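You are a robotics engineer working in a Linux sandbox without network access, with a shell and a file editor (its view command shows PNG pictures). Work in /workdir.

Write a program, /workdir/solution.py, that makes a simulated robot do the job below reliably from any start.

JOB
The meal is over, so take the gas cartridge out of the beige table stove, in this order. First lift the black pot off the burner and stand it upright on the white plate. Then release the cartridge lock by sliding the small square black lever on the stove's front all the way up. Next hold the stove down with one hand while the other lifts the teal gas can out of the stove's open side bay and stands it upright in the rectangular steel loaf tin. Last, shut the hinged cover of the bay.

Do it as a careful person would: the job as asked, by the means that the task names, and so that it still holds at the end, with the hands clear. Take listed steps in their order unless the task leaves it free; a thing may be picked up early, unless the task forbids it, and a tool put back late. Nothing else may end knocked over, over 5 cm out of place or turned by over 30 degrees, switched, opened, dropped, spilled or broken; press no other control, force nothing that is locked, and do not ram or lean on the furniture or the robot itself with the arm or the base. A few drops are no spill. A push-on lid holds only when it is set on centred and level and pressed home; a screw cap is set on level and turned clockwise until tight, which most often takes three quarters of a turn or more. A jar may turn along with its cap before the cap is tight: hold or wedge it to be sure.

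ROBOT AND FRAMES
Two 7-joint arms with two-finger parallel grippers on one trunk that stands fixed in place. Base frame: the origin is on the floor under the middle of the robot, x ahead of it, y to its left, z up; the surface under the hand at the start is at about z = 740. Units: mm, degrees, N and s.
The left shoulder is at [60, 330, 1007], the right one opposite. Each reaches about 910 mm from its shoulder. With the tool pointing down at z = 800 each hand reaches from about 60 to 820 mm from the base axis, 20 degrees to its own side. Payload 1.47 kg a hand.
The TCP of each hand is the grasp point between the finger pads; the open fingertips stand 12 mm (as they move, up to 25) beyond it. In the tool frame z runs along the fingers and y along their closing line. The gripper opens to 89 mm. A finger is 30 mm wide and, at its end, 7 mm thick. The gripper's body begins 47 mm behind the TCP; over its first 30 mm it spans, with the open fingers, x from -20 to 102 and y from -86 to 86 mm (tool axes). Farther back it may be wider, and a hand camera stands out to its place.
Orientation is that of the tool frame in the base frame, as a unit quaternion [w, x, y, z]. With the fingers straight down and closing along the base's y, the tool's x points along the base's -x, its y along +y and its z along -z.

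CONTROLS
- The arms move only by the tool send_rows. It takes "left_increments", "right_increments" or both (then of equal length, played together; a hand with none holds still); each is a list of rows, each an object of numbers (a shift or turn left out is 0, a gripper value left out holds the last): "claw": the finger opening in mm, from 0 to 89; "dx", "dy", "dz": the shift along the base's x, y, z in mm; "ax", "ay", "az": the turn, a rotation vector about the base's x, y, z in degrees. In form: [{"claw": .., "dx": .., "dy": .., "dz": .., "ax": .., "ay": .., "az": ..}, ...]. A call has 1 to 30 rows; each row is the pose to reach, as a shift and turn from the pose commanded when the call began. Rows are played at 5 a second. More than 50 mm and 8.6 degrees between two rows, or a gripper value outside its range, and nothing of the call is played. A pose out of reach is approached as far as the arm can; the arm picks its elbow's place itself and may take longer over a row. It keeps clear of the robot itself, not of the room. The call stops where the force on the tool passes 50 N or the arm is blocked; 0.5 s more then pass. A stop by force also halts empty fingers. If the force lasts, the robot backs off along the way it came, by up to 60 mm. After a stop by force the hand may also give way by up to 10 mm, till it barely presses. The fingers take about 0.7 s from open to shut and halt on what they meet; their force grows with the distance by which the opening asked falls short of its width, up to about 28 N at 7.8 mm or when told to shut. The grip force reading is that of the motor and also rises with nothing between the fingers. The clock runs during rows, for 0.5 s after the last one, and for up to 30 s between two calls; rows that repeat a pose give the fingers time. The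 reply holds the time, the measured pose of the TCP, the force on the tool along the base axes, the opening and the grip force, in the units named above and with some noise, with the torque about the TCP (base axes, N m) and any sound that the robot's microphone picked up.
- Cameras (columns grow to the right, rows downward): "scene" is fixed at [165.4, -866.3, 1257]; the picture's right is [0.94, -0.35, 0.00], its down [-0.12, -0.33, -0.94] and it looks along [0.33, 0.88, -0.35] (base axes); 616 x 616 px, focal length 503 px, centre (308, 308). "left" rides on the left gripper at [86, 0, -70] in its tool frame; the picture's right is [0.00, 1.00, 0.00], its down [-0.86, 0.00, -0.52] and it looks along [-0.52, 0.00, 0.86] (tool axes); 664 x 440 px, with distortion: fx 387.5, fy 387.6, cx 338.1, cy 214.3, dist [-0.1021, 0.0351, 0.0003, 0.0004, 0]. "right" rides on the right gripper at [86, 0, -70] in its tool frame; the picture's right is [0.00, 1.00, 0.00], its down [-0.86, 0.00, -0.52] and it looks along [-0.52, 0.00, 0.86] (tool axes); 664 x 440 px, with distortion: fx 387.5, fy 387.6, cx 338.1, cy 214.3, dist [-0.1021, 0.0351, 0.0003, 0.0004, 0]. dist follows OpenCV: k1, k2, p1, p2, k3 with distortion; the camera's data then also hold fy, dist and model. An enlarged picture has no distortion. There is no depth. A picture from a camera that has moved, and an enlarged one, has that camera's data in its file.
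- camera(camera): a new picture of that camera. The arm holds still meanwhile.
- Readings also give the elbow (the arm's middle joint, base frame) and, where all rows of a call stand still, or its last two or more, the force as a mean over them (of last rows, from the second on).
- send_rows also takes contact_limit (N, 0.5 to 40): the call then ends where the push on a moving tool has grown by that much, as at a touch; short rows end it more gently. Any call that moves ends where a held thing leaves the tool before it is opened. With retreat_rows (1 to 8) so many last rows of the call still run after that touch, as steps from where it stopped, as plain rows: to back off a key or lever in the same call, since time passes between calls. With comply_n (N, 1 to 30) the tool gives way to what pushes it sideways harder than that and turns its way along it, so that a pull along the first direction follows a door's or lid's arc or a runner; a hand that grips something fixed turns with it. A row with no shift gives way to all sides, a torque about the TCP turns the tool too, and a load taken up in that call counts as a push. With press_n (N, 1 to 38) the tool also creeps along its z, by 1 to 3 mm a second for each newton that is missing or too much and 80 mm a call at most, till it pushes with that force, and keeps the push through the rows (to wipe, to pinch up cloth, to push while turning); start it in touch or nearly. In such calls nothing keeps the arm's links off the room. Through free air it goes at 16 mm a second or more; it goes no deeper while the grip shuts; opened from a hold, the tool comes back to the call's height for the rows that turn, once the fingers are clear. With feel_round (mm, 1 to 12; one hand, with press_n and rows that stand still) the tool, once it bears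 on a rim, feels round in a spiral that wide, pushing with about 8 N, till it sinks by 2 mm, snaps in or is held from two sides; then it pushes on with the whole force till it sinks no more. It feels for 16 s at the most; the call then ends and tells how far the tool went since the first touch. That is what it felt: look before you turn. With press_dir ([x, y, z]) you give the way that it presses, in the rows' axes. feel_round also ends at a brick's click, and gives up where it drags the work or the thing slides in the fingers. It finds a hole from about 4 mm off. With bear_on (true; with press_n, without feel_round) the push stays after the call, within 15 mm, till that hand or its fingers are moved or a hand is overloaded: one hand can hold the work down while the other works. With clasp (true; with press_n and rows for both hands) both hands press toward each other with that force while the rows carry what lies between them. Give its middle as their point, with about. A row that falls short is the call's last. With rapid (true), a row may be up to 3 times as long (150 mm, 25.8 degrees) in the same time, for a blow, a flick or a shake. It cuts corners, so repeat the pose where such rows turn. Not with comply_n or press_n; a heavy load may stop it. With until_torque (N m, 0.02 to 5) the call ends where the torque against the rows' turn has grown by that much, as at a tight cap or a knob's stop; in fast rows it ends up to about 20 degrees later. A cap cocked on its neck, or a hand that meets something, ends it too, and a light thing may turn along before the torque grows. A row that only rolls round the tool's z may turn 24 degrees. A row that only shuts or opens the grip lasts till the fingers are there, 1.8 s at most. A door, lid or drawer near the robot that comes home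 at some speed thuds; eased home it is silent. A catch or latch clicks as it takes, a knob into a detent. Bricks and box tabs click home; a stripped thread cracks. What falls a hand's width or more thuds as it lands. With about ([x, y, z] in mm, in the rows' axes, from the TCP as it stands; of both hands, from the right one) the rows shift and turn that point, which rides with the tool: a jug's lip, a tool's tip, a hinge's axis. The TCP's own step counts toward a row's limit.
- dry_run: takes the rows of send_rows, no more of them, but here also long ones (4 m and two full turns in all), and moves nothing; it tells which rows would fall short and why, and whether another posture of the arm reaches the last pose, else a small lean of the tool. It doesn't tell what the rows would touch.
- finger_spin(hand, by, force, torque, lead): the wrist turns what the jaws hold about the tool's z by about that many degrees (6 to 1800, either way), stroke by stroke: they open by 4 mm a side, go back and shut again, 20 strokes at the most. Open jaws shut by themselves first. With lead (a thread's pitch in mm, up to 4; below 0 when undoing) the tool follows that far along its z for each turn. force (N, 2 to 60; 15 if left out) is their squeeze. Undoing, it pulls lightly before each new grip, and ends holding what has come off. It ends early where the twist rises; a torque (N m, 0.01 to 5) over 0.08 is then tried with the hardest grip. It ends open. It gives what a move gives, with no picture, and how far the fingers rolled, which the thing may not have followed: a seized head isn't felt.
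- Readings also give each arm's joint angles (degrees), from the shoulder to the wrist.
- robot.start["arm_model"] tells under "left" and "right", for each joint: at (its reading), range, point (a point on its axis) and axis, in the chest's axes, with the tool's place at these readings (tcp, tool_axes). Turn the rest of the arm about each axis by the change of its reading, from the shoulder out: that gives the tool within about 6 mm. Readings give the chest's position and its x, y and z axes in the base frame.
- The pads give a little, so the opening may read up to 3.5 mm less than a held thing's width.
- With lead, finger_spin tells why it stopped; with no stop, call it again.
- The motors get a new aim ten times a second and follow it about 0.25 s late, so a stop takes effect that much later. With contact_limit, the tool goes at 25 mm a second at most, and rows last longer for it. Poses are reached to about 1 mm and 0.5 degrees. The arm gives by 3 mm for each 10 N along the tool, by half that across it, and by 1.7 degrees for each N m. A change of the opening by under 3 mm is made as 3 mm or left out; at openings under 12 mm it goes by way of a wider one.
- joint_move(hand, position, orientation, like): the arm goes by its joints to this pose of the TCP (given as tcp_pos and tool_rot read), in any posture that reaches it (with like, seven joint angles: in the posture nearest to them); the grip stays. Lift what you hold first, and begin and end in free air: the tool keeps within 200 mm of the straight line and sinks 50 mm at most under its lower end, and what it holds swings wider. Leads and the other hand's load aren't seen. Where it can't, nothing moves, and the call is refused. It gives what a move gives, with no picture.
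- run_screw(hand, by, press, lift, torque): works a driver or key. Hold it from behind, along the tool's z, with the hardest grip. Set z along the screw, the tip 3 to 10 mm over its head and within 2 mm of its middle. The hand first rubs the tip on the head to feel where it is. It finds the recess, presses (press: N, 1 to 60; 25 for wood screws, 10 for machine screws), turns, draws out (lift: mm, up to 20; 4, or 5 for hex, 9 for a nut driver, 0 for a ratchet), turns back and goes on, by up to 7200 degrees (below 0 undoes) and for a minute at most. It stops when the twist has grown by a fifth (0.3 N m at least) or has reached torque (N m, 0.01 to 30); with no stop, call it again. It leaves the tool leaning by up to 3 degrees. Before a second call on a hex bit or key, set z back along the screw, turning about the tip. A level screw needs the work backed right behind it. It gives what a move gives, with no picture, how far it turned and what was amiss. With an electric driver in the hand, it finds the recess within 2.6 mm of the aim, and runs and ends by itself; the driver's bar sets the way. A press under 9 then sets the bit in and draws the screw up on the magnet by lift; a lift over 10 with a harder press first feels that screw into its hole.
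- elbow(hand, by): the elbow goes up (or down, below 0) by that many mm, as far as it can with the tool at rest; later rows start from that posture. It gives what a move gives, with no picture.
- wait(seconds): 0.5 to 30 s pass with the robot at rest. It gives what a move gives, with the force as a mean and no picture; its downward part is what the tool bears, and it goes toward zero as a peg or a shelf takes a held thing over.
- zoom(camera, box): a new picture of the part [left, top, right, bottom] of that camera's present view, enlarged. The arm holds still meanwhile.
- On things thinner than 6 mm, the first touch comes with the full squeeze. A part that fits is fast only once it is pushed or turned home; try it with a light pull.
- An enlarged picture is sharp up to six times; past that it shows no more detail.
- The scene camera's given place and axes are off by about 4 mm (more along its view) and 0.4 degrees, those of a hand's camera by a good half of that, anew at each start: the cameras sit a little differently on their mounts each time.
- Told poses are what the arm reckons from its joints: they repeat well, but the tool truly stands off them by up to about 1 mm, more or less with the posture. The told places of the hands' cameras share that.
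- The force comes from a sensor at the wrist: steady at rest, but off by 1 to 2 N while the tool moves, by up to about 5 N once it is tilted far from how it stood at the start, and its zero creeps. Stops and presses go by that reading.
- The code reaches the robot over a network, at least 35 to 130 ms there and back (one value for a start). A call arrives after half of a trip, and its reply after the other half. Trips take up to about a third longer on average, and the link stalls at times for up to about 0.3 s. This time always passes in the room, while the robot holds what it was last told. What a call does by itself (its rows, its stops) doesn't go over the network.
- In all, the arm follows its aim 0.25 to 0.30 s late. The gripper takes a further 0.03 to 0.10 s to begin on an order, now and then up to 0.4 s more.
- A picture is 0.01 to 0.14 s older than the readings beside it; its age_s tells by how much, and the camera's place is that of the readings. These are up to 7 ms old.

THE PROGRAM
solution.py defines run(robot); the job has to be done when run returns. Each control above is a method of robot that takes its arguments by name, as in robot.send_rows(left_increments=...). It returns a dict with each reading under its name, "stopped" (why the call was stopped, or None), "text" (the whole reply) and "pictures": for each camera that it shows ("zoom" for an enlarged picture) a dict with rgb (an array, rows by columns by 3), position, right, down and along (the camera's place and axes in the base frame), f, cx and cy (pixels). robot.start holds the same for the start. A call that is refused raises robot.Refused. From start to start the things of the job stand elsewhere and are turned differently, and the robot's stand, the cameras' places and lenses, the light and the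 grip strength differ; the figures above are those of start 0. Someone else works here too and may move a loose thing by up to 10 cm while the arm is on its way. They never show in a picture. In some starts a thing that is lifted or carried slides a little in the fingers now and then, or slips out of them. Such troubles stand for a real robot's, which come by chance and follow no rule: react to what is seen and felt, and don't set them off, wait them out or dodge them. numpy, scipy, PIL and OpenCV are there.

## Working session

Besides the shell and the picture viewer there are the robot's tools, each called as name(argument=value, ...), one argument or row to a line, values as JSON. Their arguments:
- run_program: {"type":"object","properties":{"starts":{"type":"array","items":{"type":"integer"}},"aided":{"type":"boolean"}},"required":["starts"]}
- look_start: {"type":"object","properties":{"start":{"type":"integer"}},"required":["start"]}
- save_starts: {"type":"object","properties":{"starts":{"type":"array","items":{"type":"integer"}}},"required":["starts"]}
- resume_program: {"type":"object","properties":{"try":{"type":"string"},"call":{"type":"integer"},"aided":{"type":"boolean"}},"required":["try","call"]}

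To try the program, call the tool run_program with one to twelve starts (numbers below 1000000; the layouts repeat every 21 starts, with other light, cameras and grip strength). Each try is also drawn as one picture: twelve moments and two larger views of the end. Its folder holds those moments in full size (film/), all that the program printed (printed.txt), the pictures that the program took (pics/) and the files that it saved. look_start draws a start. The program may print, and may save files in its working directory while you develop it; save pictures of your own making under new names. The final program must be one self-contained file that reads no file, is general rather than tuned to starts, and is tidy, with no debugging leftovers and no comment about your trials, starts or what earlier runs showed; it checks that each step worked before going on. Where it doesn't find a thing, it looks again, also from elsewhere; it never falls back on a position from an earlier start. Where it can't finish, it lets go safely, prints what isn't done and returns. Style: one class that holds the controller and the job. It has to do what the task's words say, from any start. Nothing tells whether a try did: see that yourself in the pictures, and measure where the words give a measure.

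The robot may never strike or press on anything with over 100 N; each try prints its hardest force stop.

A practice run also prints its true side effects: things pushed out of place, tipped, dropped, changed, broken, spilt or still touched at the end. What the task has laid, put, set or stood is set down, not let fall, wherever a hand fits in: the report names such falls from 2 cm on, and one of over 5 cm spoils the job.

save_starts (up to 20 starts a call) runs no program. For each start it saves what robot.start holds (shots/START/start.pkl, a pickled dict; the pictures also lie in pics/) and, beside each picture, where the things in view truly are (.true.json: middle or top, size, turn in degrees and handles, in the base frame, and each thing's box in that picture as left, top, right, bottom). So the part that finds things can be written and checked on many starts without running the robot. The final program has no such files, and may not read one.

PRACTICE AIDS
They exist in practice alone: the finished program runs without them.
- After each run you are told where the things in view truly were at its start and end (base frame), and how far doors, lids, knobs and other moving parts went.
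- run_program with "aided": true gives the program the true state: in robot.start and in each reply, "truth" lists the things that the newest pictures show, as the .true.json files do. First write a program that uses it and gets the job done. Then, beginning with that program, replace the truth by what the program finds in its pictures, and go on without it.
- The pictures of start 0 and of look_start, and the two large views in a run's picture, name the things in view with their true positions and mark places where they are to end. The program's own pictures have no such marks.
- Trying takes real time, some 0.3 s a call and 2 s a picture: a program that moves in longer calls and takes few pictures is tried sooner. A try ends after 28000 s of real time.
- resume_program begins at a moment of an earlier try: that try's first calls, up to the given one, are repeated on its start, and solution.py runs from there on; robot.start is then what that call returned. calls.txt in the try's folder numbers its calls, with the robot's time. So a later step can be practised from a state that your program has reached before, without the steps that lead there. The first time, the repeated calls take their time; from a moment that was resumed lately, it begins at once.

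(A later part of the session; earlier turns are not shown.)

run_program(
  starts=[3,4,5,7,8,12,13,15,16,18],
  aided=true,
)

```text
start 3: the program ran to its end; ended at 113 s after 86 calls; force stops 0; side effects: none; picture: runs/008_start3/film.png
truly, at the start (base frame, mm): earthenware pot middle [432.0, 50.0, 887.0], turned 97.0 degrees; lunch plate middle [757.0, 133.0, 751.0], turned -69.0 degrees; gas can lock lever middle [302.0, -59.0, 774.0], slid to 25.0 (shut 0.0, open 25.0); table gas stove middle [437.0, 5.0, 794.0], turned -83.0 degrees; butane can middle [453.0, -110.0, 844.0], turned 97.0 degrees; steel loaf tin middle [835.0, -169.0, 770.0], turned -102.0 degrees; gas can cover middle [461.0, -171.0, 870.0], turned to 110.0 degrees (shut 0.0, open 110.0); gas can claw middle [394.0, -104.0, 818.0], slid to 50.0 (shut 0.0, open 50.0); table gas stove knob knob middle [310.0, -126.0, 783.0], turned to 0.0 degrees (shut 0.0, open 150.0); chilli middle [459.0, -310.0, 752.0], turned 102.0 degrees; chilli middle [490.0, -312.0, 752.0], turned 98.0 degrees; bamboo basket middle [505.0, -320.0, 758.0], turned 90.0 degrees; chilli middle [520.0, -314.0, 752.0], turned 94.0 degrees; chilli middle [550.0, -316.0, 752.0], turned 90.0 degrees; rice bowl middle [430.0, 350.0, 768.0], turned 90.0 degrees
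truly, at the end (base frame, mm): earthenware pot middle [757.0, 133.0, 787.0], turned 114.0 degrees; lunch plate middle [757.0, 134.0, 751.0], turned -70.0 degrees; gas can lock lever middle [302.0, -59.0, 799.0], slid to 0.1 (shut 0.0, open 25.0); table gas stove middle [437.0, 5.0, 794.0], turned -83.0 degrees; butane can middle [835.0, -169.0, 836.0], turned 119.0 degrees; steel loaf tin middle [835.0, -169.0, 770.0], turned -102.0 degrees; gas can cover middle [453.0, -109.0, 824.0], turned to -0.0 degrees (shut 0.0, open 110.0); table gas stove knob knob middle [311.0, -126.0, 783.0], turned to 0.0 degrees (shut 0.0, open 150.0); rice bowl middle [430.0, 350.0, 768.0], turned 90.0 degrees; chilli middle [459.0, -310.0, 752.0], turned 102.0 degrees; chilli middle [490.0, -312.0, 752.0], turned 98.0 degrees; bamboo basket middle [505.0, -320.0, 758.0], turned 90.0 degrees; chilli middle [520.0, -314.0, 752.0], turned 94.0 degrees
truly, parts that move: gas can lock lever slides from 0 (shut) to 25 (open) mm: 25 at the start, -0 to 25 on the way, 0.1 at the end; gas can cover turns from 0 (shut) to 110 (open) degrees: 110 at the start, -0 to 110 on the way, -0 at the end; gas can claw slides from 0 (shut) to 50 (open) mm: 50 at the start, -0 to 50 on the way, 0 at the end; table gas stove knob knob turns from 0 (shut) to 150 (open) degrees: 0 at the start, 0 to 0 on the way, 0 at the end; gas regulator pin slides from 0 (shut) to 2 (open) mm: 0 at the start, 0 to 0 on the way, 0 at the end

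start 4: the program ran to its end; ended at 114 s after 86 calls; force stops 0; side effects: none; picture: runs/008_start4/film.png
truly, at the start (base frame, mm): earthenware pot middle [402.0, 134.0, 887.0], turned 88.0 degrees; lunch plate middle [859.0, 222.0, 751.0], turned 148.0 degrees; gas can lock lever middle [258.0, 46.0, 774.0], slid to 25.0 (shut 0.0, open 25.0); table gas stove middle [401.0, 89.0, 794.0], turned -92.0 degrees; butane can middle [399.0, -28.0, 844.0], turned 88.0 degrees; steel loaf tin middle [770.0, -143.0, 770.0], turned 165.0 degrees; gas can cover middle [398.0, -89.0, 870.0], turned to 110.0 degrees (shut 0.0, open 110.0); gas can claw middle [342.0, -13.0, 818.0], slid to 50.0 (shut 0.0, open 50.0); gas regulator pin middle [293.0, -24.0, 784.0], slid to 0.0 (shut 0.0, open 2.0); rice bowl middle [430.0, 400.0, 768.0], turned 90.0 degrees; table gas stove knob knob middle [256.0, -21.0, 783.0], turned to 0.0 degrees (shut 0.0, open 150.0); chilli middle [459.0, -261.0, 752.0], turned 102.0 degrees; chilli middle [490.0, -263.0, 752.0], turned 98.0 degrees; bamboo basket middle [505.0, -270.0, 758.0], turned 90.0 degrees; chilli middle [520.0, -265.0, 752.0], turned 94.0 degrees; chilli middle [550.0, -266.0, 752.0], turned 90.0 degrees
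truly, at the end (base frame, mm): earthenware pot middle [860.0, 221.0, 787.0], turned 123.0 degrees; lunch plate middle [858.0, 222.0, 751.0], turned 148.0 degrees; gas can lock lever middle [258.0, 46.0, 799.0], slid to 0.1 (shut 0.0, open 25.0); table gas stove middle [401.0, 89.0, 794.0], turned -92.0 degrees; butane can middle [771.0, -144.0, 836.0], turned 122.0 degrees; steel loaf tin middle [770.0, -143.0, 770.0], turned 165.0 degrees; gas can cover middle [400.0, -27.0, 824.0], turned to -0.0 degrees (shut 0.0, open 110.0); table gas stove knob knob middle [256.0, -21.0, 783.0], turned to 0.0 degrees (shut 0.0, open 150.0); rice bowl middle [430.0, 400.0, 768.0], turned 90.0 degrees; spoon middle [449.0, 500.0, 743.0], turned 8.0 degrees; chopstick middle [450.0, 540.0, 741.0], turned 8.0 degrees; chopstick middle [450.0, 556.0, 741.0], turned 8.0 degrees
truly, parts that move: gas can lock lever slides from 0 (shut) to 25 (open) mm: 25 at the start, -0 to 25 on the way, 0.1 at the end; gas can cover turns from 0 (shut) to 110 (open) degrees: 110 at the start, -0 to 110 on the way, -0 at the end; gas can claw slides from 0 (shut) to 50 (open) mm: 50 at the start, -0 to 50 on the way, 0 at the end; gas regulator pin slides from 0 (shut) to 2 (open) mm: 0 at the start, 0 to 0 on the way, 0 at the end; table gas stove knob knob turns from 0 (shut) to 150 (open) degrees: 0 at the start, 0 to 0 on the way, 0 at the end

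start 5: the program ran to its end; ended at 120 s after 86 calls; force stops 0; side effects: none; picture: runs/008_start5/film.png
truly, at the start (base frame, mm): earthenware pot middle [400.0, 45.0, 887.0], turned 90.0 degrees; lunch plate middle [796.0, 51.0, 751.0], turned 32.0 degrees; gas can lock lever middle [259.0, -47.0, 774.0], slid to 25.0 (shut 0.0, open 25.0); table gas stove middle [400.0, 0.0, 794.0], turned -90.0 degrees; butane can middle [402.0, -116.0, 844.0], turned 90.0 degrees; steel loaf tin middle [842.0, -254.0, 770.0], turned -24.0 degrees; gas can cover middle [403.0, -178.0, 870.0], turned to 110.0 degrees (shut 0.0, open 110.0); rice bowl middle [380.0, 250.0, 768.0], turned 90.0 degrees; gas can claw middle [344.0, -104.0, 818.0], slid to 50.0 (shut 0.0, open 50.0); bamboo basket middle [455.0, -420.0, 758.0], turned 90.0 degrees; chilli middle [409.0, -410.0, 752.0], turned 102.0 degrees; chilli middle [440.0, -412.0, 752.0], turned 98.0 degrees; spoon middle [399.0, 350.0, 743.0], turned 8.0 degrees; chilli middle [470.0, -414.0, 752.0], turned 94.0 degrees; chilli middle [500.0, -416.0, 752.0], turned 90.0 degrees; table gas stove knob knob middle [259.0, -115.0, 783.0], turned to 0.0 degrees (shut 0.0, open 150.0)
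truly, at the end (base frame, mm): earthenware pot middle [796.0, 51.0, 787.0], turned 109.0 degrees; lunch plate middle [796.0, 52.0, 751.0], turned 32.0 degrees; gas can lock lever middle [259.0, -47.0, 799.0], slid to 0.1 (shut 0.0, open 25.0); table gas stove middle [400.0, 0.0, 794.0], turned -90.0 degrees; butane can middle [843.0, -256.0, 836.0], turned 114.0 degrees; steel loaf tin middle [842.0, -254.0, 770.0], turned -24.0 degrees; gas can cover middle [403.0, -115.0, 824.0], turned to -0.0 degrees (shut 0.0, open 110.0); rice bowl middle [380.0, 250.0, 768.0], turned 90.0 degrees; table gas stove knob knob middle [259.0, -115.0, 783.0], turned to 0.0 degrees (shut 0.0, open 150.0); spoon middle [399.0, 350.0, 743.0], turned 8.0 degrees; chopstick middle [400.0, 390.0, 741.0], turned 8.0 degrees; chopstick middle [400.0, 406.0, 741.0], turned 8.0 degrees
truly, parts that move: gas can lock lever slides from 0 (shut) to 25 (open) mm: 25 at the start, 0 to 25 on the way, 0.1 at the end; gas can cover turns from 0 (shut) to 110 (open) degrees: 110 at the start, -0 to 110 on the way, -0 at the end; gas can claw slides from 0 (shut) to 50 (open) mm: 50 at the start, 0 to 50 on the way, 0 at the end; table gas stove knob knob turns from 0 (shut) to 150 (open) degrees: 0 at the start, 0 to 0 on the way, 0 at the end; gas regulator pin slides from 0 (shut) to 2 (open) mm: 0 at the start, 0 to 0 on the way, 0 at the end

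start 7: the program ran to its end; ended at 108 s after 86 calls; force stops 0; side effects: none; picture: runs/008_start7/film.png
truly, at the start (base frame, mm): earthenware pot middle [434.0, 10.0, 887.0], turned 94.0 degrees; lunch plate middle [728.0, 73.0, 751.0], turned 59.0 degrees; gas can lock lever middle [299.0, -92.0, 774.0], slid to 25.0 (shut 0.0, open 25.0); table gas stove middle [437.0, -35.0, 794.0], turned -86.0 degrees; butane can middle [447.0, -151.0, 844.0], turned 94.0 degrees; steel loaf tin middle [764.0, -236.0, 770.0], turned 61.0 degrees; gas can cover middle [453.0, -212.0, 870.0], turned to 110.0 degrees (shut 0.0, open 110.0); chilli middle [459.0, -410.0, 752.0], turned 102.0 degrees; chilli middle [490.0, -412.0, 752.0], turned 98.0 degrees; bamboo basket middle [505.0, -420.0, 758.0], turned 90.0 degrees; chilli middle [520.0, -414.0, 752.0], turned 94.0 degrees; chilli middle [550.0, -416.0, 752.0], turned 90.0 degrees; gas can claw middle [389.0, -142.0, 818.0], slid to 50.0 (shut 0.0, open 50.0); gas regulator pin middle [342.0, -159.0, 784.0], slid to 0.0 (shut 0.0, open 2.0); table gas stove knob knob middle [305.0, -160.0, 783.0], turned to 0.0 degrees (shut 0.0, open 150.0); rice bowl middle [430.0, 250.0, 768.0], turned 90.0 degrees
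truly, at the end (base frame, mm): earthenware pot middle [728.0, 72.0, 787.0], turned 108.0 degrees; lunch plate middle [728.0, 74.0, 751.0], turned 59.0 degrees; gas can lock lever middle [299.0, -92.0, 799.0], slid to 0.1 (shut 0.0, open 25.0); table gas stove middle [437.0, -35.0, 794.0], turned -86.0 degrees; butane can middle [766.0, -236.0, 836.0], turned 115.0 degrees; steel loaf tin middle [764.0, -236.0, 770.0], turned 61.0 degrees; gas can cover middle [448.0, -150.0, 824.0], turned to -0.0 degrees (shut 0.0, open 110.0); rice bowl middle [430.0, 250.0, 768.0], turned 90.0 degrees; table gas stove knob knob middle [305.0, -160.0, 783.0], turned to 0.0 degrees (shut 0.0, open 150.0); spoon middle [449.0, 350.0, 743.0], turned 8.0 degrees; chopstick middle [450.0, 390.0, 741.0], turned 8.0 degrees; chopstick middle [450.0, 406.0, 741.0], turned 8.0 degrees
truly, parts that move: gas can lock lever slides from 0 (shut) to 25 (open) mm: 25 at the start, -0 to 25 on the way, 0.1 at the end; gas can cover turns from 0 (shut) to 110 (open) degrees: 110 at the start, -0 to 110 on the way, -0 at the end; gas can claw slides from 0 (shut) to 50 (open) mm: 50 at the start, -0 to 50 on the way, 0 at the end; gas regulator pin slides from 0 (shut) to 2 (open) mm: 0 at the start, 0 to 0 on the way, 0 at the end; table gas stove knob knob turns from 0 (shut) to 150 (open) degrees: 0 at the start, 0 to 0 on the way, 0 at the end

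start 8: the program ran to its end; ended at 115 s after 86 calls; force stops 0; side effects: none; picture: runs/008_start8/film.png
truly, at the start (base frame, mm): earthenware pot middle [400.0, 145.0, 887.0], turned 90.0 degrees; lunch plate middle [758.0, 80.0, 751.0], turned 51.0 degrees; gas can lock lever middle [258.0, 53.0, 774.0], slid to 25.0 (shut 0.0, open 25.0); table gas stove middle [400.0, 100.0, 794.0], turned -90.0 degrees; butane can middle [402.0, -16.0, 844.0], turned 90.0 degrees; steel loaf tin middle [847.0, -195.0, 770.0], turned 141.0 degrees; gas can cover middle [403.0, -78.0, 870.0], turned to 110.0 degrees (shut 0.0, open 110.0); gas can claw middle [344.0, -4.0, 818.0], slid to 50.0 (shut 0.0, open 50.0); gas regulator pin middle [296.0, -16.0, 784.0], slid to 0.0 (shut 0.0, open 2.0); table gas stove knob knob middle [259.0, -15.0, 783.0], turned to 0.0 degrees (shut 0.0, open 150.0); rice bowl middle [380.0, 350.0, 768.0], turned 90.0 degrees; chilli middle [409.0, -310.0, 752.0], turned 102.0 degrees; chilli middle [440.0, -312.0, 752.0], turned 98.0 degrees; bamboo basket middle [455.0, -320.0, 758.0], turned 90.0 degrees; chilli middle [470.0, -314.0, 752.0], turned 94.0 degrees
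truly, at the end (base frame, mm): earthenware pot middle [758.0, 78.0, 787.0], turned 110.0 degrees; lunch plate middle [758.0, 80.0, 751.0], turned 51.0 degrees; gas can lock lever middle [259.0, 53.0, 799.0], slid to 0.1 (shut 0.0, open 25.0); table gas stove middle [400.0, 100.0, 794.0], turned -90.0 degrees; butane can middle [846.0, -197.0, 836.0], turned 118.0 degrees; steel loaf tin middle [847.0, -195.0, 770.0], turned 141.0 degrees; gas can cover middle [403.0, -15.0, 824.0], turned to -0.0 degrees (shut 0.0, open 110.0); rice bowl middle [380.0, 350.0, 768.0], turned 90.0 degrees; table gas stove knob knob middle [259.0, -15.0, 783.0], turned to 0.0 degrees (shut 0.0, open 150.0); spoon middle [399.0, 450.0, 743.0], turned 8.0 degrees; chopstick middle [400.0, 490.0, 741.0], turned 8.0 degrees; chopstick middle [400.0, 506.0, 741.0], turned 8.0 degrees
truly, parts that move: gas can lock lever slides from 0 (shut) to 25 (open) mm: 25 at the start, 0 to 25 on the way, 0.1 at the end; gas can cover turns from 0 (shut) to 110 (open) degrees: 110 at the start, -0 to 110 on the way, -0 at the end; gas can claw slides from 0 (shut) to 50 (open) mm: 50 at the start, 0 to 50 on the way, 0 at the end; gas regulator pin slides from 0 (shut) to 2 (open) mm: 0 at the start, 0 to 0 on the way, 0 at the end; table gas stove knob knob turns from 0 (shut) to 150 (open) degrees: 0 at the start, 0 to 0 on the way, 0 at the end

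start 12: the program ran to its end; ended at 120 s after 86 calls; force stops 0; side effects: none; picture: runs/008_start12/film.png
truly, at the start (base frame, mm): earthenware pot middle [450.0, 95.0, 887.0], turned 90.0 degrees; lunch plate middle [779.0, 93.0, 751.0], turned 169.0 degrees; gas can lock lever middle [308.0, 3.0, 774.0], slid to 25.0 (shut 0.0, open 25.0); table gas stove middle [450.0, 50.0, 794.0], turned -90.0 degrees; butane can middle [452.0, -66.0, 844.0], turned 90.0 degrees; steel loaf tin middle [868.0, -128.0, 770.0], turned -31.0 degrees; gas can cover middle [453.0, -128.0, 870.0], turned to 110.0 degrees (shut 0.0, open 110.0); gas can claw middle [394.0, -54.0, 818.0], slid to 50.0 (shut 0.0, open 50.0); table gas stove knob knob middle [309.0, -65.0, 783.0], turned to 0.0 degrees (shut 0.0, open 150.0); rice bowl middle [430.0, 300.0, 768.0], turned 90.0 degrees; chilli middle [459.0, -360.0, 752.0], turned 102.0 degrees; chilli middle [490.0, -362.0, 752.0], turned 98.0 degrees; bamboo basket middle [505.0, -370.0, 758.0], turned 90.0 degrees; chilli middle [520.0, -364.0, 752.0], turned 94.0 degrees
truly, at the end (base frame, mm): earthenware pot middle [780.0, 93.0, 787.0], turned 113.0 degrees; lunch plate middle [778.0, 94.0, 751.0], turned 169.0 degrees; gas can lock lever middle [309.0, 3.0, 799.0], slid to 0.1 (shut 0.0, open 25.0); table gas stove middle [450.0, 50.0, 794.0], turned -90.0 degrees; butane can middle [868.0, -129.0, 837.0], turned 123.0 degrees; steel loaf tin middle [868.0, -128.0, 770.0], turned -31.0 degrees; gas can cover middle [453.0, -65.0, 824.0], turned to -0.0 degrees (shut 0.0, open 110.0); rice bowl middle [430.0, 300.0, 768.0], turned 90.0 degrees; table gas stove knob knob middle [309.0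, -65.0, 783.0], turned to 0.0 degrees (shut 0.0, open 150.0); spoon middle [449.0, 400.0, 743.0], turned 8.0 degrees; chopstick middle [450.0, 440.0, 741.0], turned 8.0 degrees; chopstick middle [450.0, 456.0, 741.0], turned 8.0 degrees
truly, parts that move: gas can lock lever slides from 0 (shut) to 25 (open) mm: 25 at the start, -0 to 25 on the way, 0.1 at the end; gas can cover turns from 0 (shut) to 110 (open) degrees: 110 at the start, -0 to 110 on the way, -0 at the end; gas can claw slides from 0 (shut) to 50 (open) mm: 50 at the start, -0 to 50 on the way, 0 at the end; table gas stove knob knob turns from 0 (shut) to 150 (open) degrees: 0 at the start, 0 to 0 on the way, 0 at the end; gas regulator pin slides from 0 (shut) to 2 (open) mm: 0 at the start, 0 to 0 on the way, 0 at the end

start 13: the program ran to its end; ended at 118 s after 86 calls; force stops 0; side effects: none; picture: runs/008_start13/film.png
truly, at the start (base frame, mm): earthenware pot middle [334.0, 73.0, 887.0], turned 94.0 degrees; lunch plate middle [606.0, 7.0, 751.0], turned -76.0 degrees; gas can lock lever middle [199.0, -28.0, 774.0], slid to 25.0 (shut 0.0, open 25.0); table gas stove middle [337.0, 28.0, 794.0], turned -86.0 degrees; butane can middle [346.0, -88.0, 844.0], turned 94.0 degrees; steel loaf tin middle [872.0, -16.0, 770.0], turned -175.0 degrees; gas can cover middle [351.0, -149.0, 870.0], turned to 110.0 degrees (shut 0.0, open 110.0); gas can claw middle [287.0, -79.0, 818.0], slid to 50.0 (shut 0.0, open 50.0); chilli middle [409.0, -310.0, 752.0], turned 102.0 degrees; chilli middle [440.0, -312.0, 752.0], turned 98.0 degrees; bamboo basket middle [455.0, -320.0, 758.0], turned 90.0 degrees; chilli middle [470.0, -314.0, 752.0], turned 94.0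 degrees; chilli middle [500.0, -316.0, 752.0], turned 90.0 degrees; table gas stove knob knob middle [203.0, -95.0, 783.0], turned to 0.0 degrees (shut 0.0, open 150.0); rice bowl middle [380.0, 350.0, 768.0], turned 90.0 degrees
truly, at the end (base frame, mm): earthenware pot middle [605.0, 6.0, 787.0], turned 99.0 degrees; lunch plate middle [606.0, 7.0, 751.0], turned -76.0 degrees; gas can lock lever middle [199.0, -28.0, 799.0], slid to 0.1 (shut 0.0, open 25.0); table gas stove middle [337.0, 28.0, 794.0], turned -86.0 degrees; butane can middle [873.0, -16.0, 836.0], turned 129.0 degrees; steel loaf tin middle [872.0, -16.0, 770.0], turned -175.0 degrees; gas can cover middle [347.0, -87.0, 824.0], turned to -0.0 degrees (shut 0.0, open 110.0); table gas stove knob knob middle [204.0, -96.0, 783.0], turned to 0.0 degrees (shut 0.0, open 150.0); rice bowl middle [380.0, 350.0, 768.0], turned 90.0 degrees
truly, parts that move: gas can lock lever slides from 0 (shut) to 25 (open) mm: 25 at the start, 0 to 25 on the way, 0.1 at the end; gas can cover turns from 0 (shut) to 110 (open) degrees: 110 at the start, -0 to 110 on the way, -0 at the end; gas can claw slides from 0 (shut) to 50 (open) mm: 50 at the start, 0 to 50 on the way, 0 at the end; table gas stove knob knob turns from 0 (shut) to 150 (open) degrees: 0 at the start, 0 to 0 on the way, 0 at the end; gas regulator pin slides from 0 (shut) to 2 (open) mm: 0 at the start, 0 to 0.1 on the way, 0 at the end

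start 15: the program ran to its end; ended at 116 s after 86 calls; force stops 0; side effects: none; picture: runs/008_start15/film.png
truly, at the start (base frame, mm): earthenware pot middle [450.0, 145.0, 887.0], turned 90.0 degrees; lunch plate middle [692.0, 224.0, 751.0], turned -7.0 degrees; gas can lock lever middle [308.0, 53.0, 774.0], slid to 25.0 (shut 0.0, open 25.0); table gas stove middle [450.0, 100.0, 794.0], turned -90.0 degrees; butane can middle [452.0, -16.0, 844.0], turned 90.0 degrees; steel loaf tin middle [759.0, -98.0, 770.0], turned -68.0 degrees; gas can cover middle [453.0, -78.0, 870.0], turned to 110.0 degrees (shut 0.0, open 110.0); gas can claw middle [394.0, -4.0, 818.0], slid to 50.0 (shut 0.0, open 50.0); rice bowl middle [430.0, 350.0, 768.0], turned 90.0 degrees; gas regulator pin middle [346.0, -16.0, 784.0], slid to 0.0 (shut 0.0, open 2.0); table gas stove knob knob middle [309.0, -15.0, 783.0], turned to 0.0 degrees (shut 0.0, open 150.0); spoon middle [449.0, 450.0, 743.0], turned 8.0 degrees; chopstick middle [450.0, 490.0, 741.0], turned 8.0 degrees; chopstick middle [450.0, 506.0, 741.0], turned 8.0 degrees; chilli middle [459.0, -310.0, 752.0], turned 102.0 degrees
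truly, at the end (base frame, mm): earthenware pot middle [692.0, 223.0, 787.0], turned 121.0 degrees; lunch plate middle [692.0, 225.0, 751.0], turned -7.0 degrees; gas can lock lever middle [309.0, 53.0, 799.0], slid to 0.1 (shut 0.0, open 25.0); table gas stove middle [450.0, 100.0, 794.0], turned -90.0 degrees; butane can middle [759.0, -98.0, 836.0], turned 126.0 degrees; steel loaf tin middle [759.0, -98.0, 770.0], turned -68.0 degrees; gas can cover middle [453.0, -15.0, 824.0], turned to -0.0 degrees (shut 0.0, open 110.0); rice bowl middle [430.0, 350.0, 768.0], turned 90.0 degrees; table gas stove knob knob middle [309.0, -15.0, 783.0], turned to 0.0 degrees (shut 0.0, open 150.0); spoon middle [449.0, 450.0, 743.0], turned 8.0 degrees; chopstick middle [450.0, 490.0, 741.0], turned 8.0 degrees
truly, parts that move: gas can lock lever slides from 0 (shut) to 25 (open) mm: 25 at the start, -0 to 25 on the way, 0.1 at the end; gas can cover turns from 0 (shut) to 110 (open) degrees: 110 at the start, -0 to 110 on the way, -0 at the end; gas can claw slides from 0 (shut) to 50 (open) mm: 50 at the start, -0 to 50 on the way, 0 at the end; gas regulator pin slides from 0 (shut) to 2 (open) mm: 0 at the start, 0 to 0 on the way, 0 at the end; table gas stove knob knob turns from 0 (shut) to 150 (open) degrees: 0 at the start, 0 to 0 on the way, 0 at the end

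start 16: the program ran to its end; ended at 118 s after 86 calls; force stops 0; side effects: none; picture: runs/008_start16/film.png
truly, at the start (base frame, mm): earthenware pot middle [431.0, 52.0, 887.0], turned 86.0 degrees; lunch plate middle [872.0, 153.0, 751.0], turned 89.0 degrees; gas can lock lever middle [283.0, -30.0, 774.0], slid to 25.0 (shut 0.0, open 25.0); table gas stove middle [428.0, 7.0, 794.0], turned -94.0 degrees; butane can middle [421.0, -109.0, 844.0], turned 86.0 degrees; steel loaf tin middle [755.0, -92.0, 770.0], turned 152.0 degrees; gas can cover middle [417.0, -171.0, 870.0], turned to 110.0 degrees (shut 0.0, open 110.0); gas can claw middle [364.0, -92.0, 818.0], slid to 50.0 (shut 0.0, open 50.0); rice bowl middle [380.0, 300.0, 768.0], turned 90.0 degrees; table gas stove knob knob middle [279.0, -97.0, 783.0], turned to 0.0 degrees (shut 0.0, open 150.0); spoon middle [399.0, 400.0, 743.0], turned 8.0 degrees; chilli middle [409.0, -361.0, 752.0], turned 102.0 degrees; chilli middle [440.0, -363.0, 752.0], turned 98.0 degrees; bamboo basket middle [455.0, -370.0, 758.0], turned 90.0 degrees; chilli middle [470.0, -365.0, 752.0], turned 94.0 degrees
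truly, at the end (base frame, mm): earthenware pot middle [872.0, 152.0, 787.0], turned 117.0 degrees; lunch plate middle [872.0, 154.0, 751.0], turned 89.0 degrees; gas can lock lever middle [283.0, -30.0, 799.0], slid to 0.1 (shut 0.0, open 25.0); table gas stove middle [428.0, 7.0, 794.0], turned -94.0 degrees; butane can middle [756.0, -92.0, 836.0], turned 127.0 degrees; steel loaf tin middle [755.0, -92.0, 770.0], turned 152.0 degrees; gas can cover middle [422.0, -108.0, 824.0], turned to -0.0 degrees (shut 0.0, open 110.0); rice bowl middle [380.0, 300.0, 768.0], turned 90.0 degrees; table gas stove knob knob middle [279.0, -97.0, 783.0], turned to 0.0 degrees (shut 0.0, open 150.0); spoon middle [399.0, 400.0, 743.0], turned 8.0 degrees; chopstick middle [400.0, 440.0, 741.0], turned 8.0 degrees; chopstick middle [400.0, 456.0, 741.0], turned 8.0 degrees
truly, parts that move: gas can lock lever slides from 0 (shut) to 25 (open) mm: 25 at the start, -0 to 25 on the way, 0.1 at the end; gas can cover turns from 0 (shut) to 110 (open) degrees: 110 at the start, -0 to 110 on the way, -0 at the end; gas can claw slides from 0 (shut) to 50 (open) mm: 50 at the start, -0 to 50 on the way, 0 at the end; table gas stove knob knob turns from 0 (shut) to 150 (open) degrees: 0 at the start, 0 to 0 on the way, 0 at the end; gas regulator pin slides from 0 (shut) to 2 (open) mm: 0 at the start, 0 to 0 on the way, 0 at the end

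start 18: the program ran to its end; ended at 108 s after 86 calls; force stops 0; side effects: none; picture: runs/008_start18/film.png
truly, at the start (base frame, mm): earthenware pot middle [500.0, 95.0, 887.0], turned 90.0 degrees; lunch plate middle [751.0, 123.0, 751.0], turned 84.0 degrees; gas can lock lever middle [358.0, 3.0, 774.0], slid to 25.0 (shut 0.0, open 25.0); table gas stove middle [500.0, 50.0, 794.0], turned -90.0 degrees; butane can middle [502.0, -66.0, 844.0], turned 90.0 degrees; steel loaf tin middle [783.0, -146.0, 770.0], turned 148.0 degrees; gas can cover middle [503.0, -128.0, 870.0], turned to 110.0 degrees (shut 0.0, open 110.0); gas can claw middle [444.0, -54.0, 818.0], slid to 50.0 (shut 0.0, open 50.0); table gas stove knob knob middle [359.0, -65.0, 783.0], turned to 0.0 degrees (shut 0.0, open 150.0); chilli middle [509.0, -360.0, 752.0], turned 102.0 degrees; chilli middle [540.0, -362.0, 752.0], turned 98.0 degrees; bamboo basket middle [555.0, -370.0, 758.0], turned 90.0 degrees; chilli middle [570.0, -364.0, 752.0], turned 94.0 degrees; chilli middle [600.0, -366.0, 752.0], turned 90.0 degrees; rice bowl middle [480.0, 300.0, 768.0], turned 90.0 degrees
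truly, at the end (base frame, mm): earthenware pot middle [751.0, 122.0, 787.0], turned 114.0 degrees; lunch plate middle [750.0, 123.0, 751.0], turned 84.0 degrees; gas can lock lever middle [359.0, 3.0, 799.0], slid to 0.1 (shut 0.0, open 25.0); table gas stove middle [500.0, 50.0, 794.0], turned -90.0 degrees; butane can middle [783.0, -145.0, 836.0], turned 122.0 degrees; steel loaf tin middle [783.0, -146.0, 770.0], turned 148.0 degrees; gas can cover middle [503.0, -65.0, 824.0], turned to -0.0 degrees (shut 0.0, open 110.0); rice bowl middle [480.0, 300.0, 768.0], turned 90.0 degrees; table gas stove knob knob middle [359.0, -65.0, 783.0], turned to 0.0 degrees (shut 0.0, open 150.0); spoon middle [499.0, 400.0, 743.0], turned 8.0 degrees; chopstick middle [500.0, 440.0, 741.0], turned 8.0 degrees
truly, parts that move: gas can lock lever slides from 0 (shut) to 25 (open) mm: 25 at the start, 0 to 25 on the way, 0.1 at the end; gas can cover turns from 0 (shut) to 110 (open) degrees: 110 at the start, -0 to 110 on the way, -0 at the end; gas can claw slides from 0 (shut) to 50 (open) mm: 50 at the start, 0 to 50 on the way, 0 at the end; table gas stove knob knob turns from 0 (shut) to 150 (open) degrees: 0 at the start, 0 to 0 on the way, 0 at the end; gas regulator pin slides from 0 (shut) to 2 (open) mm: 0 at the start, 0 to 0 on the way, 0 at the end
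```

```bash
cd /workdir; ls; ls dev runs; cat dev/base.py; cat dev/e4.py
```

```text
dev
pics
runs
shots
solution.py
start0
dev:
all.txt
base.py
e1.py
e2.py
e3.py
e4.py
h.png
m.png
meas.py
meas2.py
mont.py
scene0.png
scene1.png
t0.png
t1.png
t2.png
t3.png
truth.py

runs:
003_start1
004_start1
005_start0
006_start0
007_start0
007_start11
007_start13
007_start2
007_start6
007_start7
008_start12
008_start13
008_start15
008_start16
008_start18
008_start3
008_start4
008_start5
008_start7
008_start8
import numpy as np, cv2, pickle
from scipy.spatial.transform import Rotation as Rot
def unit(v):
    v=np.asarray(v,float); return v/np.linalg.norm(v)
def rotv(axis,deg): return Rot.from_rotvec(unit(axis)*np.radians(deg)).as_matrix()
def Rz(d): return rotv([0,0,1],d)
def q2R(q): return Rot.from_quat([q[1],q[2],q[3],q[0]]).as_matrix()
def R2q(R):
    x,y,z,w=Rot.from_matrix(R).as_quat(); return [float(w),float(x),float(y),float(z)]
def tool(heading,tilt=0,roll=0):
    """fingers down, leaning out toward heading by tilt; roll 0: camera on the far (upper) side"""
    return Rz(heading)@rotv([0,1,0],-tilt)@np.diag([1.,-1,-1])@Rz(roll)
class Arm:
    def __init__(s,start,hand):
        m=start['arm_model'][hand]
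        C=np.array(start['chest axes']).T; c=np.array(start['chest position'])
        s.at=np.array(m['at']); s.axis=np.array([unit(C@a) for a in m['axis']]); s.point=np.array(m['point'])@C.T+c
        s.tcp=C@m['tcp']+c; s.R0=C@np.array(m['tool_axes']).T; s.range=np.array(m['range'])
    def fk(s,q):
        R=np.eye(3); t=np.zeros(3); ax=[];pt=[]
        Rs=Rot.from_rotvec(s.axis*np.radians(np.asarray(q)-s.at)[:,None]).as_matrix()
        for i in range(7):
            ax.append(R@s.axis[i]); pt.append(R@s.point[i]+t)
            t=t+R@(s.point[i]-Rs[i]@s.point[i]); R=R@Rs[i]
        return R@s.tcp+t,R@s.R0,np.array(ax),np.array(pt)
    def ik(s,p,R,q0,it=80):
        q=np.array(q0,float)
        for _ in range(it):
            tp,tR,ax,pt=s.fk(q)
            e=np.r_[p-tp,Rot.from_matrix(R@tR.T).as_rotvec()*300]
            if np.linalg.norm(e)<0.2: break
            J=np.vstack([np.cross(ax,tp-pt).T,ax.T*300])
            dq=J.T@np.linalg.solve(J@J.T+100*np.eye(6),e)
            dq*=min(1,0.3/np.abs(dq).max())
            q=np.clip(q+np.degrees(dq),s.range[:,0]+3,s.range[:,1]-3)
        return q,np.linalg.norm(e)
class Ctl:
    def __init__(s,robot):
        s.robot=robot; s.last=robot.start; s.n=0
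        if 'arm_model' in robot.start: s.arm={h:Arm(robot.start,h) for h in('left','right')}
        s.truth={}
        s.note(robot.start)
    def note(s,r):
        if 'left_tcp_pos' in r: s.last={**s.last,**r}
        tr=r.get('truth') or []
        if isinstance(tr,dict): tr=tr.get('things',[])
        for t in tr: s.truth[t['name']]=t
        return r
    def pos(s,h): return np.array(s.last[h+'_tcp_pos'])
    def rot(s,h): return q2R(s.last[h+'_tool_rot'])
    def show(s,h,tag=''):
        l=s.last
        print(tag,h,'t',l['t'],'p',l[h+'_tcp_pos'],'z',s.rot(h)[:,2].round(3),'F',l[h+'_ft_force'],'M',l[h+'_moment'],'w',l[h+'_width'],'g',l[h+'_finger_force'],'q',np.round(l[h+'_joint angles']).astype(int).tolist(),'STOP' if l['stopped'] else '',l['stopped'] or '')
    def move(s,h,p=None,R=None,claw=None,step=35,turn=7,hold=0,**kw):
        p0,R0=s.pos(h),s.rot(h)
        d=np.zeros(3) if p is None else np.asarray(p,float)-p0
        w=np.zeros(3) if R is None else Rot.from_matrix(R@R0.T).as_rotvec(degrees=True)
        n=int(max(1,np.ceil(np.linalg.norm(d)/step),np.ceil(np.linalg.norm(w)/turn)))
        k=min(n,30-hold)
        rows=[]
        for i in list(range(1,k+1))+[k]*hold:
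            r=dict(zip(('dx','dy','dz','ax','ay','az'),map(float,np.r_[d,w]*i/n)))
            if claw is not None: r['claw']=float(claw)
            rows.append(r)
        r=s.note(s.robot.send_rows(**{h+'_increments':rows},**kw))
        if k<n and not r['stopped']: return s.move(h,p,R,claw,step,turn,hold,**kw)
        return r
    def jmove(s,h,p,R,like=None):
        kw={} if like is None else dict(like=[float(x) for x in like])
        return s.note(s.robot.joint_move(hand=h,position=[float(x) for x in p],orientation=R2q(R),**kw))
    def pic(s,cam,name,box=None):
        r=s.note(s.robot.camera(camera=cam) if box is None else s.robot.zoom(camera=cam,box=[int(b) for b in box]))
        p=r['pictures'][cam if box is None else 'zoom']
        cv2.imwrite(name+'.png',p['rgb'][...,::-1]); pickle.dump(dict(p,truth=dict(s.truth),reading={k:v for k,v in s.last.items() if k not in('pictures','truth')}),open(name+'.pkl','wb'))
        return p
def project(p,X):
    X=np.atleast_2d(np.asarray(X,float))-p['position']
    z=X@p['along']; x=X@p['right']/z; y=X@p['down']/z
    if 'dist' in p and p['dist'] is not None:
        k1,k2,p1,p2,k3=p['dist']; r2=x*x+y*y; g=1+k1*r2+k2*r2*r2+k3*r2**3
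        x,y=x*g+2*p1*x*y+p2*(r2+2*x*x),y*g+p1*(r2+2*y*y)+2*p2*x*y
    return np.stack([p['cx']+p['f']*x,p['cy']+p.get('fy',p['f'])*y],-1)
def ray(p,uv):
    uv=np.atleast_2d(np.asarray(uv,float))
    K=np.array([[p['f'],0,p['cx']],[0,p.get('fy',p['f']),p['cy']],[0,0,1]])
    n=cv2.undistortPoints(uv[:,None],K,np.array(p.get('dist',np.zeros(5)),float))[:,0]
    return n[:,:1]*p['right']+n[:,1:]*p['down']+p['along']
def onz(p,uv,z):
    d=ray(p,uv); return p['position']+d*((z-p['position'][2])/d[:,2:])
CAMP=np.array([86.,0,-70]); CAMZ=unit([-0.5163,0,0.8564])
def aim(R,target,dist):
    """TCP so that the camera looks at target from dist"""
    return np.asarray(target,float)-R@CAMZ*dist-R@CAMP
def both(c,goals,step=40,turn=8):
    D={}
    for h,(p,R) in goals.items():
        w=R if np.shape(R)==(3,) else Rot.from_matrix(R@c.rot(h).T).as_rotvec(degrees=True)
        D[h]=np.r_[np.asarray(p,float)-c.pos(h),w]
    n=int(max(max(np.ceil(np.linalg.norm(d[:3])/step),np.ceil(np.linalg.norm(d[3:])/turn),1) for d in D.values()))
    return c.note(c.robot.send_rows(**{h+'_increments':[dict(zip(('dx','dy','dz','ax','ay','az'),map(float,d*i/n))) for i in range(1,n+1)] for h,d in D.items()}))
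def posture(arm,p,R):
    """elbow-up solution with the least roll in upper arm and forearm"""
    best=None; d=p-R[:,2]*246-arm.point[0]
    az=np.degrees(np.arctan2(d[1],d[0]))*arm.axis[0][2]
    W=np.array([0,0,1.,0,.25,0,.1])
    for j5,j6 in((0,45),(0,-25),(60,40),(-60,40)):
        q=np.array([az,0,0,120,j5,j6,0.])
        for it in range(60):
            tp,tR,ax,pt=arm.fk(q)
            e=np.r_[p-tp,Rot.from_matrix(R@tR.T).as_rotvec()*300]
            J=np.vstack([np.cross(ax,tp-pt).T,ax.T*300])
            k=100 if it<45 else 0
            dq=np.linalg.solve(J.T@J+np.diag(k*W+400),J.T@e-k*W*np.radians(q))
            dq*=min(1,0.3/np.abs(dq).max())
            q=np.clip(q+np.degrees(dq),arm.range[:,0]+5,arm.range[:,1]-5)
        cost=np.linalg.norm(e)*2+W@np.radians(q)**2+(q[5]<0)*.15
        if best is None or cost<best[0]: best=cost,q,np.linalg.norm(e)
    return best[1:]
def run(robot):
    import sys
    sys.stdout=open('log.txt','w',buffering=1)
    c=Ctl(robot); T=c.truth
    def tr(*names):
        for n in names: print('   TRUE',n,{k:v for k,v in T[n].items() if k in('centre','yaw','tilt','now')})
    sc=robot.start['pictures']['scene']
    def zoomat(name,X,r):
        u,v=np.clip(project(sc,X)[0],r,616-r); c.pic('scene',name,[u-r,v-r,u+r,v+r])
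    C=lambda n: np.array(T[n]['centre'])
    def S(u,v,z): return Rz(Y())@[u,v,0]+np.r_[C('table gas stove')[:2],z]
    def Y():
        a=T['gas can cover']['axis']; return T['table gas stove']['yaw']+90
    def snd(): 
        for l in c.last['text'].split('\n'):
            if not l.startswith(('left','right','chest','t:','stopped')): print('    TEXT',l[:200])
    def mv(h,*a,tag='',**k):
        r=c.move(h,*a,**k); c.show(h,tag); snd(); return r
    def jm(h,p,R):
        q,e=posture(c.arm[h],np.array(p,float),R); t=c.last['t']
        try: c.jmove(h,p,R,q)
        except robot.Refused as x: print('REFUSED',x); c.move(h,p,R)
        c.show(h,'jm %s %.1f dt %.1f'%(q.round().astype(int).tolist(),e,c.last['t']-t))
    jm('right',[400,-300,1130],tool(0,31)); jm('left',[400,150,1130],tool(0,31)); jm('right',[400,-150,1130],tool(0,31))
    c.pic('left','s1l'); c.pic('right','s1r'); tr('lunch plate','steel loaf tin','earthenware pot','table gas stove')
    both(c,{'left':([720,150,1110],tool(0,36)),'right':([720,-170,1110],tool(0,36))}); c.show('left'); c.show('right')
    c.pic('left','s2l'); c.pic('right','s2r'); tr('lunch plate','steel loaf tin')
    pl=C('lunch plate'); 
    hd=50; Ro=tool(hd,62)
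    h0=Y()-18; R=tool(h0,30); g=np.r_[C('earthenware pot')[:2],912]+Rz(h0)@[0,72,0]
    jm('left',aim(R,C('earthenware pot')+[0,0,39],220),R); jm('right',aim(Ro,np.r_[pl[:2],800],400),Ro)
    c.pic('left','pot'); c.pic('right','plate'); tr('earthenware pot','lunch plate')
    g=np.r_[C('earthenware pot')[:2],912]+Rz(h0)@[0,72,0]
    mv('left',g+[0,0,60],claw=45); mv('left',g+[0,0,40]); mv('left',g,contact_limit=8,tag='down')
    mv('left',claw=0,hold=2,tag='grip'); c.pic('left','potgrip'); tr('earthenware pot')
    R=rotv(Rz(h0)@[1,0,0],-7.5)@R
    mv('left',g+[0,0,35],R,step=8,hold=2,tag='lift'); c.pic('left','potheld'); tr('earthenware pot','lunch plate')
    pl=C('lunch plate'); h1=np.degrees(np.arctan2(pl[1]-330,pl[0]-60))+22
    R1=Rz(h1-h0)@R; g1=np.r_[pl[:2],748+64]+Rz(h1)@[0,72,0]
    mv('left',np.r_[g1[:2],947],R1,step=25,tag='carry'); c.pic('right','hover0'); tr('earthenware pot','lunch plate')
    pl=C('lunch plate'); g1=np.r_[pl[:2],748+64]+Rz(h1)@[0,72,0]
    mv('left',g1+[0,0,45],step=25,tag='over'); c.pic('right','hover1'); tr('earthenware pot','lunch plate')
    g1[:2]=c.pos('left')[:2]+C('lunch plate')[:2]-C('earthenware pot')[:2]
    mv('left',g1+[0,0,35]); mv('left',g1+[0,0,-10],contact_limit=7,tag='set'); c.pic('right','set'); tr('earthenware pot','lunch plate')
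    mv('left',claw=35,hold=1,tag='open'); mv('left',c.pos('left')+[-10,0,110]); c.pic('right','placed'); tr('earthenware pot','lunch plate')
    tin=C('steel loaf tin'); hd=np.degrees(np.arctan2(tin[1]+330,tin[0]-60)); Rt=tool(hd,42)
    Rh=tool(Y()-30,0)
    mv('left',c.pos('left')+[-30,0,100]); jm('left',S(-100,125,1020),Rh); jm('right',aim(Rt,tin+[0,0,30],290),Rt)
    c.pic('right','tin'); c.pic('right','tinz',[338-150,214-150,338+150,214+150]); tr('steel loaf tin')
    Rl=tool(Y(),31)
    mv('right',c.pos('right')+[-20,0,60]); jm('right',S(-80,-70,1080),Rl); c.pic('right','stove'); tr('table gas stove','butane can')
    mv('right',S(-205,-47,925),Rl); c.pic('right','lever'); tr('table gas stove')
    mv('left',S(-105,122,860),Rh,claw=0); mv('left',S(-105,122,830),contact_limit=4,tag='touch')
    mv('left',press_n=18,press_dir=[0,0,-1],bear_on=True,hold=5,tag='press')
    mv('right',S(-172,-47,815),Rl,claw=44)
    mv('right',S(-160,-47,788),Rl,contact_limit=5,tag='at lever')
    mv('right',claw=0,hold=2,tag='grip')
    p0=c.pos('right')
    mv('right',p0+[0,0,12],contact_limit=25,tag='up12'); mv('right',p0+[0,0,21],contact_limit=25,tag='up21'); mv('right',p0+[0,0,32],contact_limit=8,step=2,tag='up32'); c.show('left')
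    mv('right',claw=44,hold=1); mv('right',S(-205,-47,925),Rl); c.pic('right','lever2'); tr('gas can lock lever','table gas stove')
    hc=Y()-18; Rc=tool(hc,50); G=lambda: np.r_[C('butane can')[:2],903]-Rz(hc)@[8,0,0]
    mv('right',G()-Rc[:,2]*110,Rc,claw=84); c.pic('right','can0'); tr('butane can')
    mv('right',G()-Rc[:,2]*55,Rc); c.pic('right','can1')
    mv('right',G(),Rc,contact_limit=3,tag='at can'); c.pic('right','can2'); tr('butane can')
    mv('right',claw=0,hold=2,tag='grip'); c.pic('right','can3'); tr('butane can')
    p0=c.pos('right')
    mv('right',p0+[0,0,8],step=4,tag='up8'); mv('right',p0+[0,0,178],step=20,hold=2,tag='out'); c.show('left'); c.pic('right','can4'); tr('butane can','steel loaf tin')
    tin=C('steel loaf tin'); hd=np.degrees(np.arctan2(tin[1]+330,tin[0]-60)); Rt=tool(hd,50)
    mv('right',np.r_[tin[:2],1081]-Rz(hd)@[200,0,0],Rt,step=25); c.pic('right','ahead'); tr('butane can','steel loaf tin')
    tin=C('steel loaf tin')
    mv('right',np.r_[tin[:2],1081]-Rz(hd)@[8,0,0],Rt,step=25); mv('right',np.r_[tin[:2],970]-Rz(hd)@[8,0,0],Rt,step=25); c.pic('right','can5'); zoomat('over',tin+[0,0,70],75); tr('butane can','steel loaf tin')
    p=c.pos('right'); p[:2]+=C('steel loaf tin')[:2]-C('butane can')[:2]
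    mv('right',p,Rt); p[2]=880; mv('right',p,Rt,contact_limit=4,tag='set'); c.pic('right','can6'); tr('butane can','steel loaf tin')
    mv('right',claw=85,hold=1); mv('right',c.pos('right')-Rt[:,2]*120); c.pic('right','intin'); tr('butane can','steel loaf tin')
    Rv=tool(Y(),15)
    mv('right',c.pos('right')+[0,0,50],claw=0); jm('right',S(-40,-215,1020),Rv); c.pic('right','cover0')
    mv('right',S(-50,-225,905),Rv)
    for v,z in ((-175,905),(-140,900),(-118,885),(-105,865),(-105,840)):
        mv('right',S(-50,v,z),Rv,contact_limit=8,tag='push')
    mv('right',S(-80,-70,1080),Rl,claw=89); c.pic('right','cover1'); tr('gas can cover')
    mv('left',c.pos('left')+[0,0,150])
```

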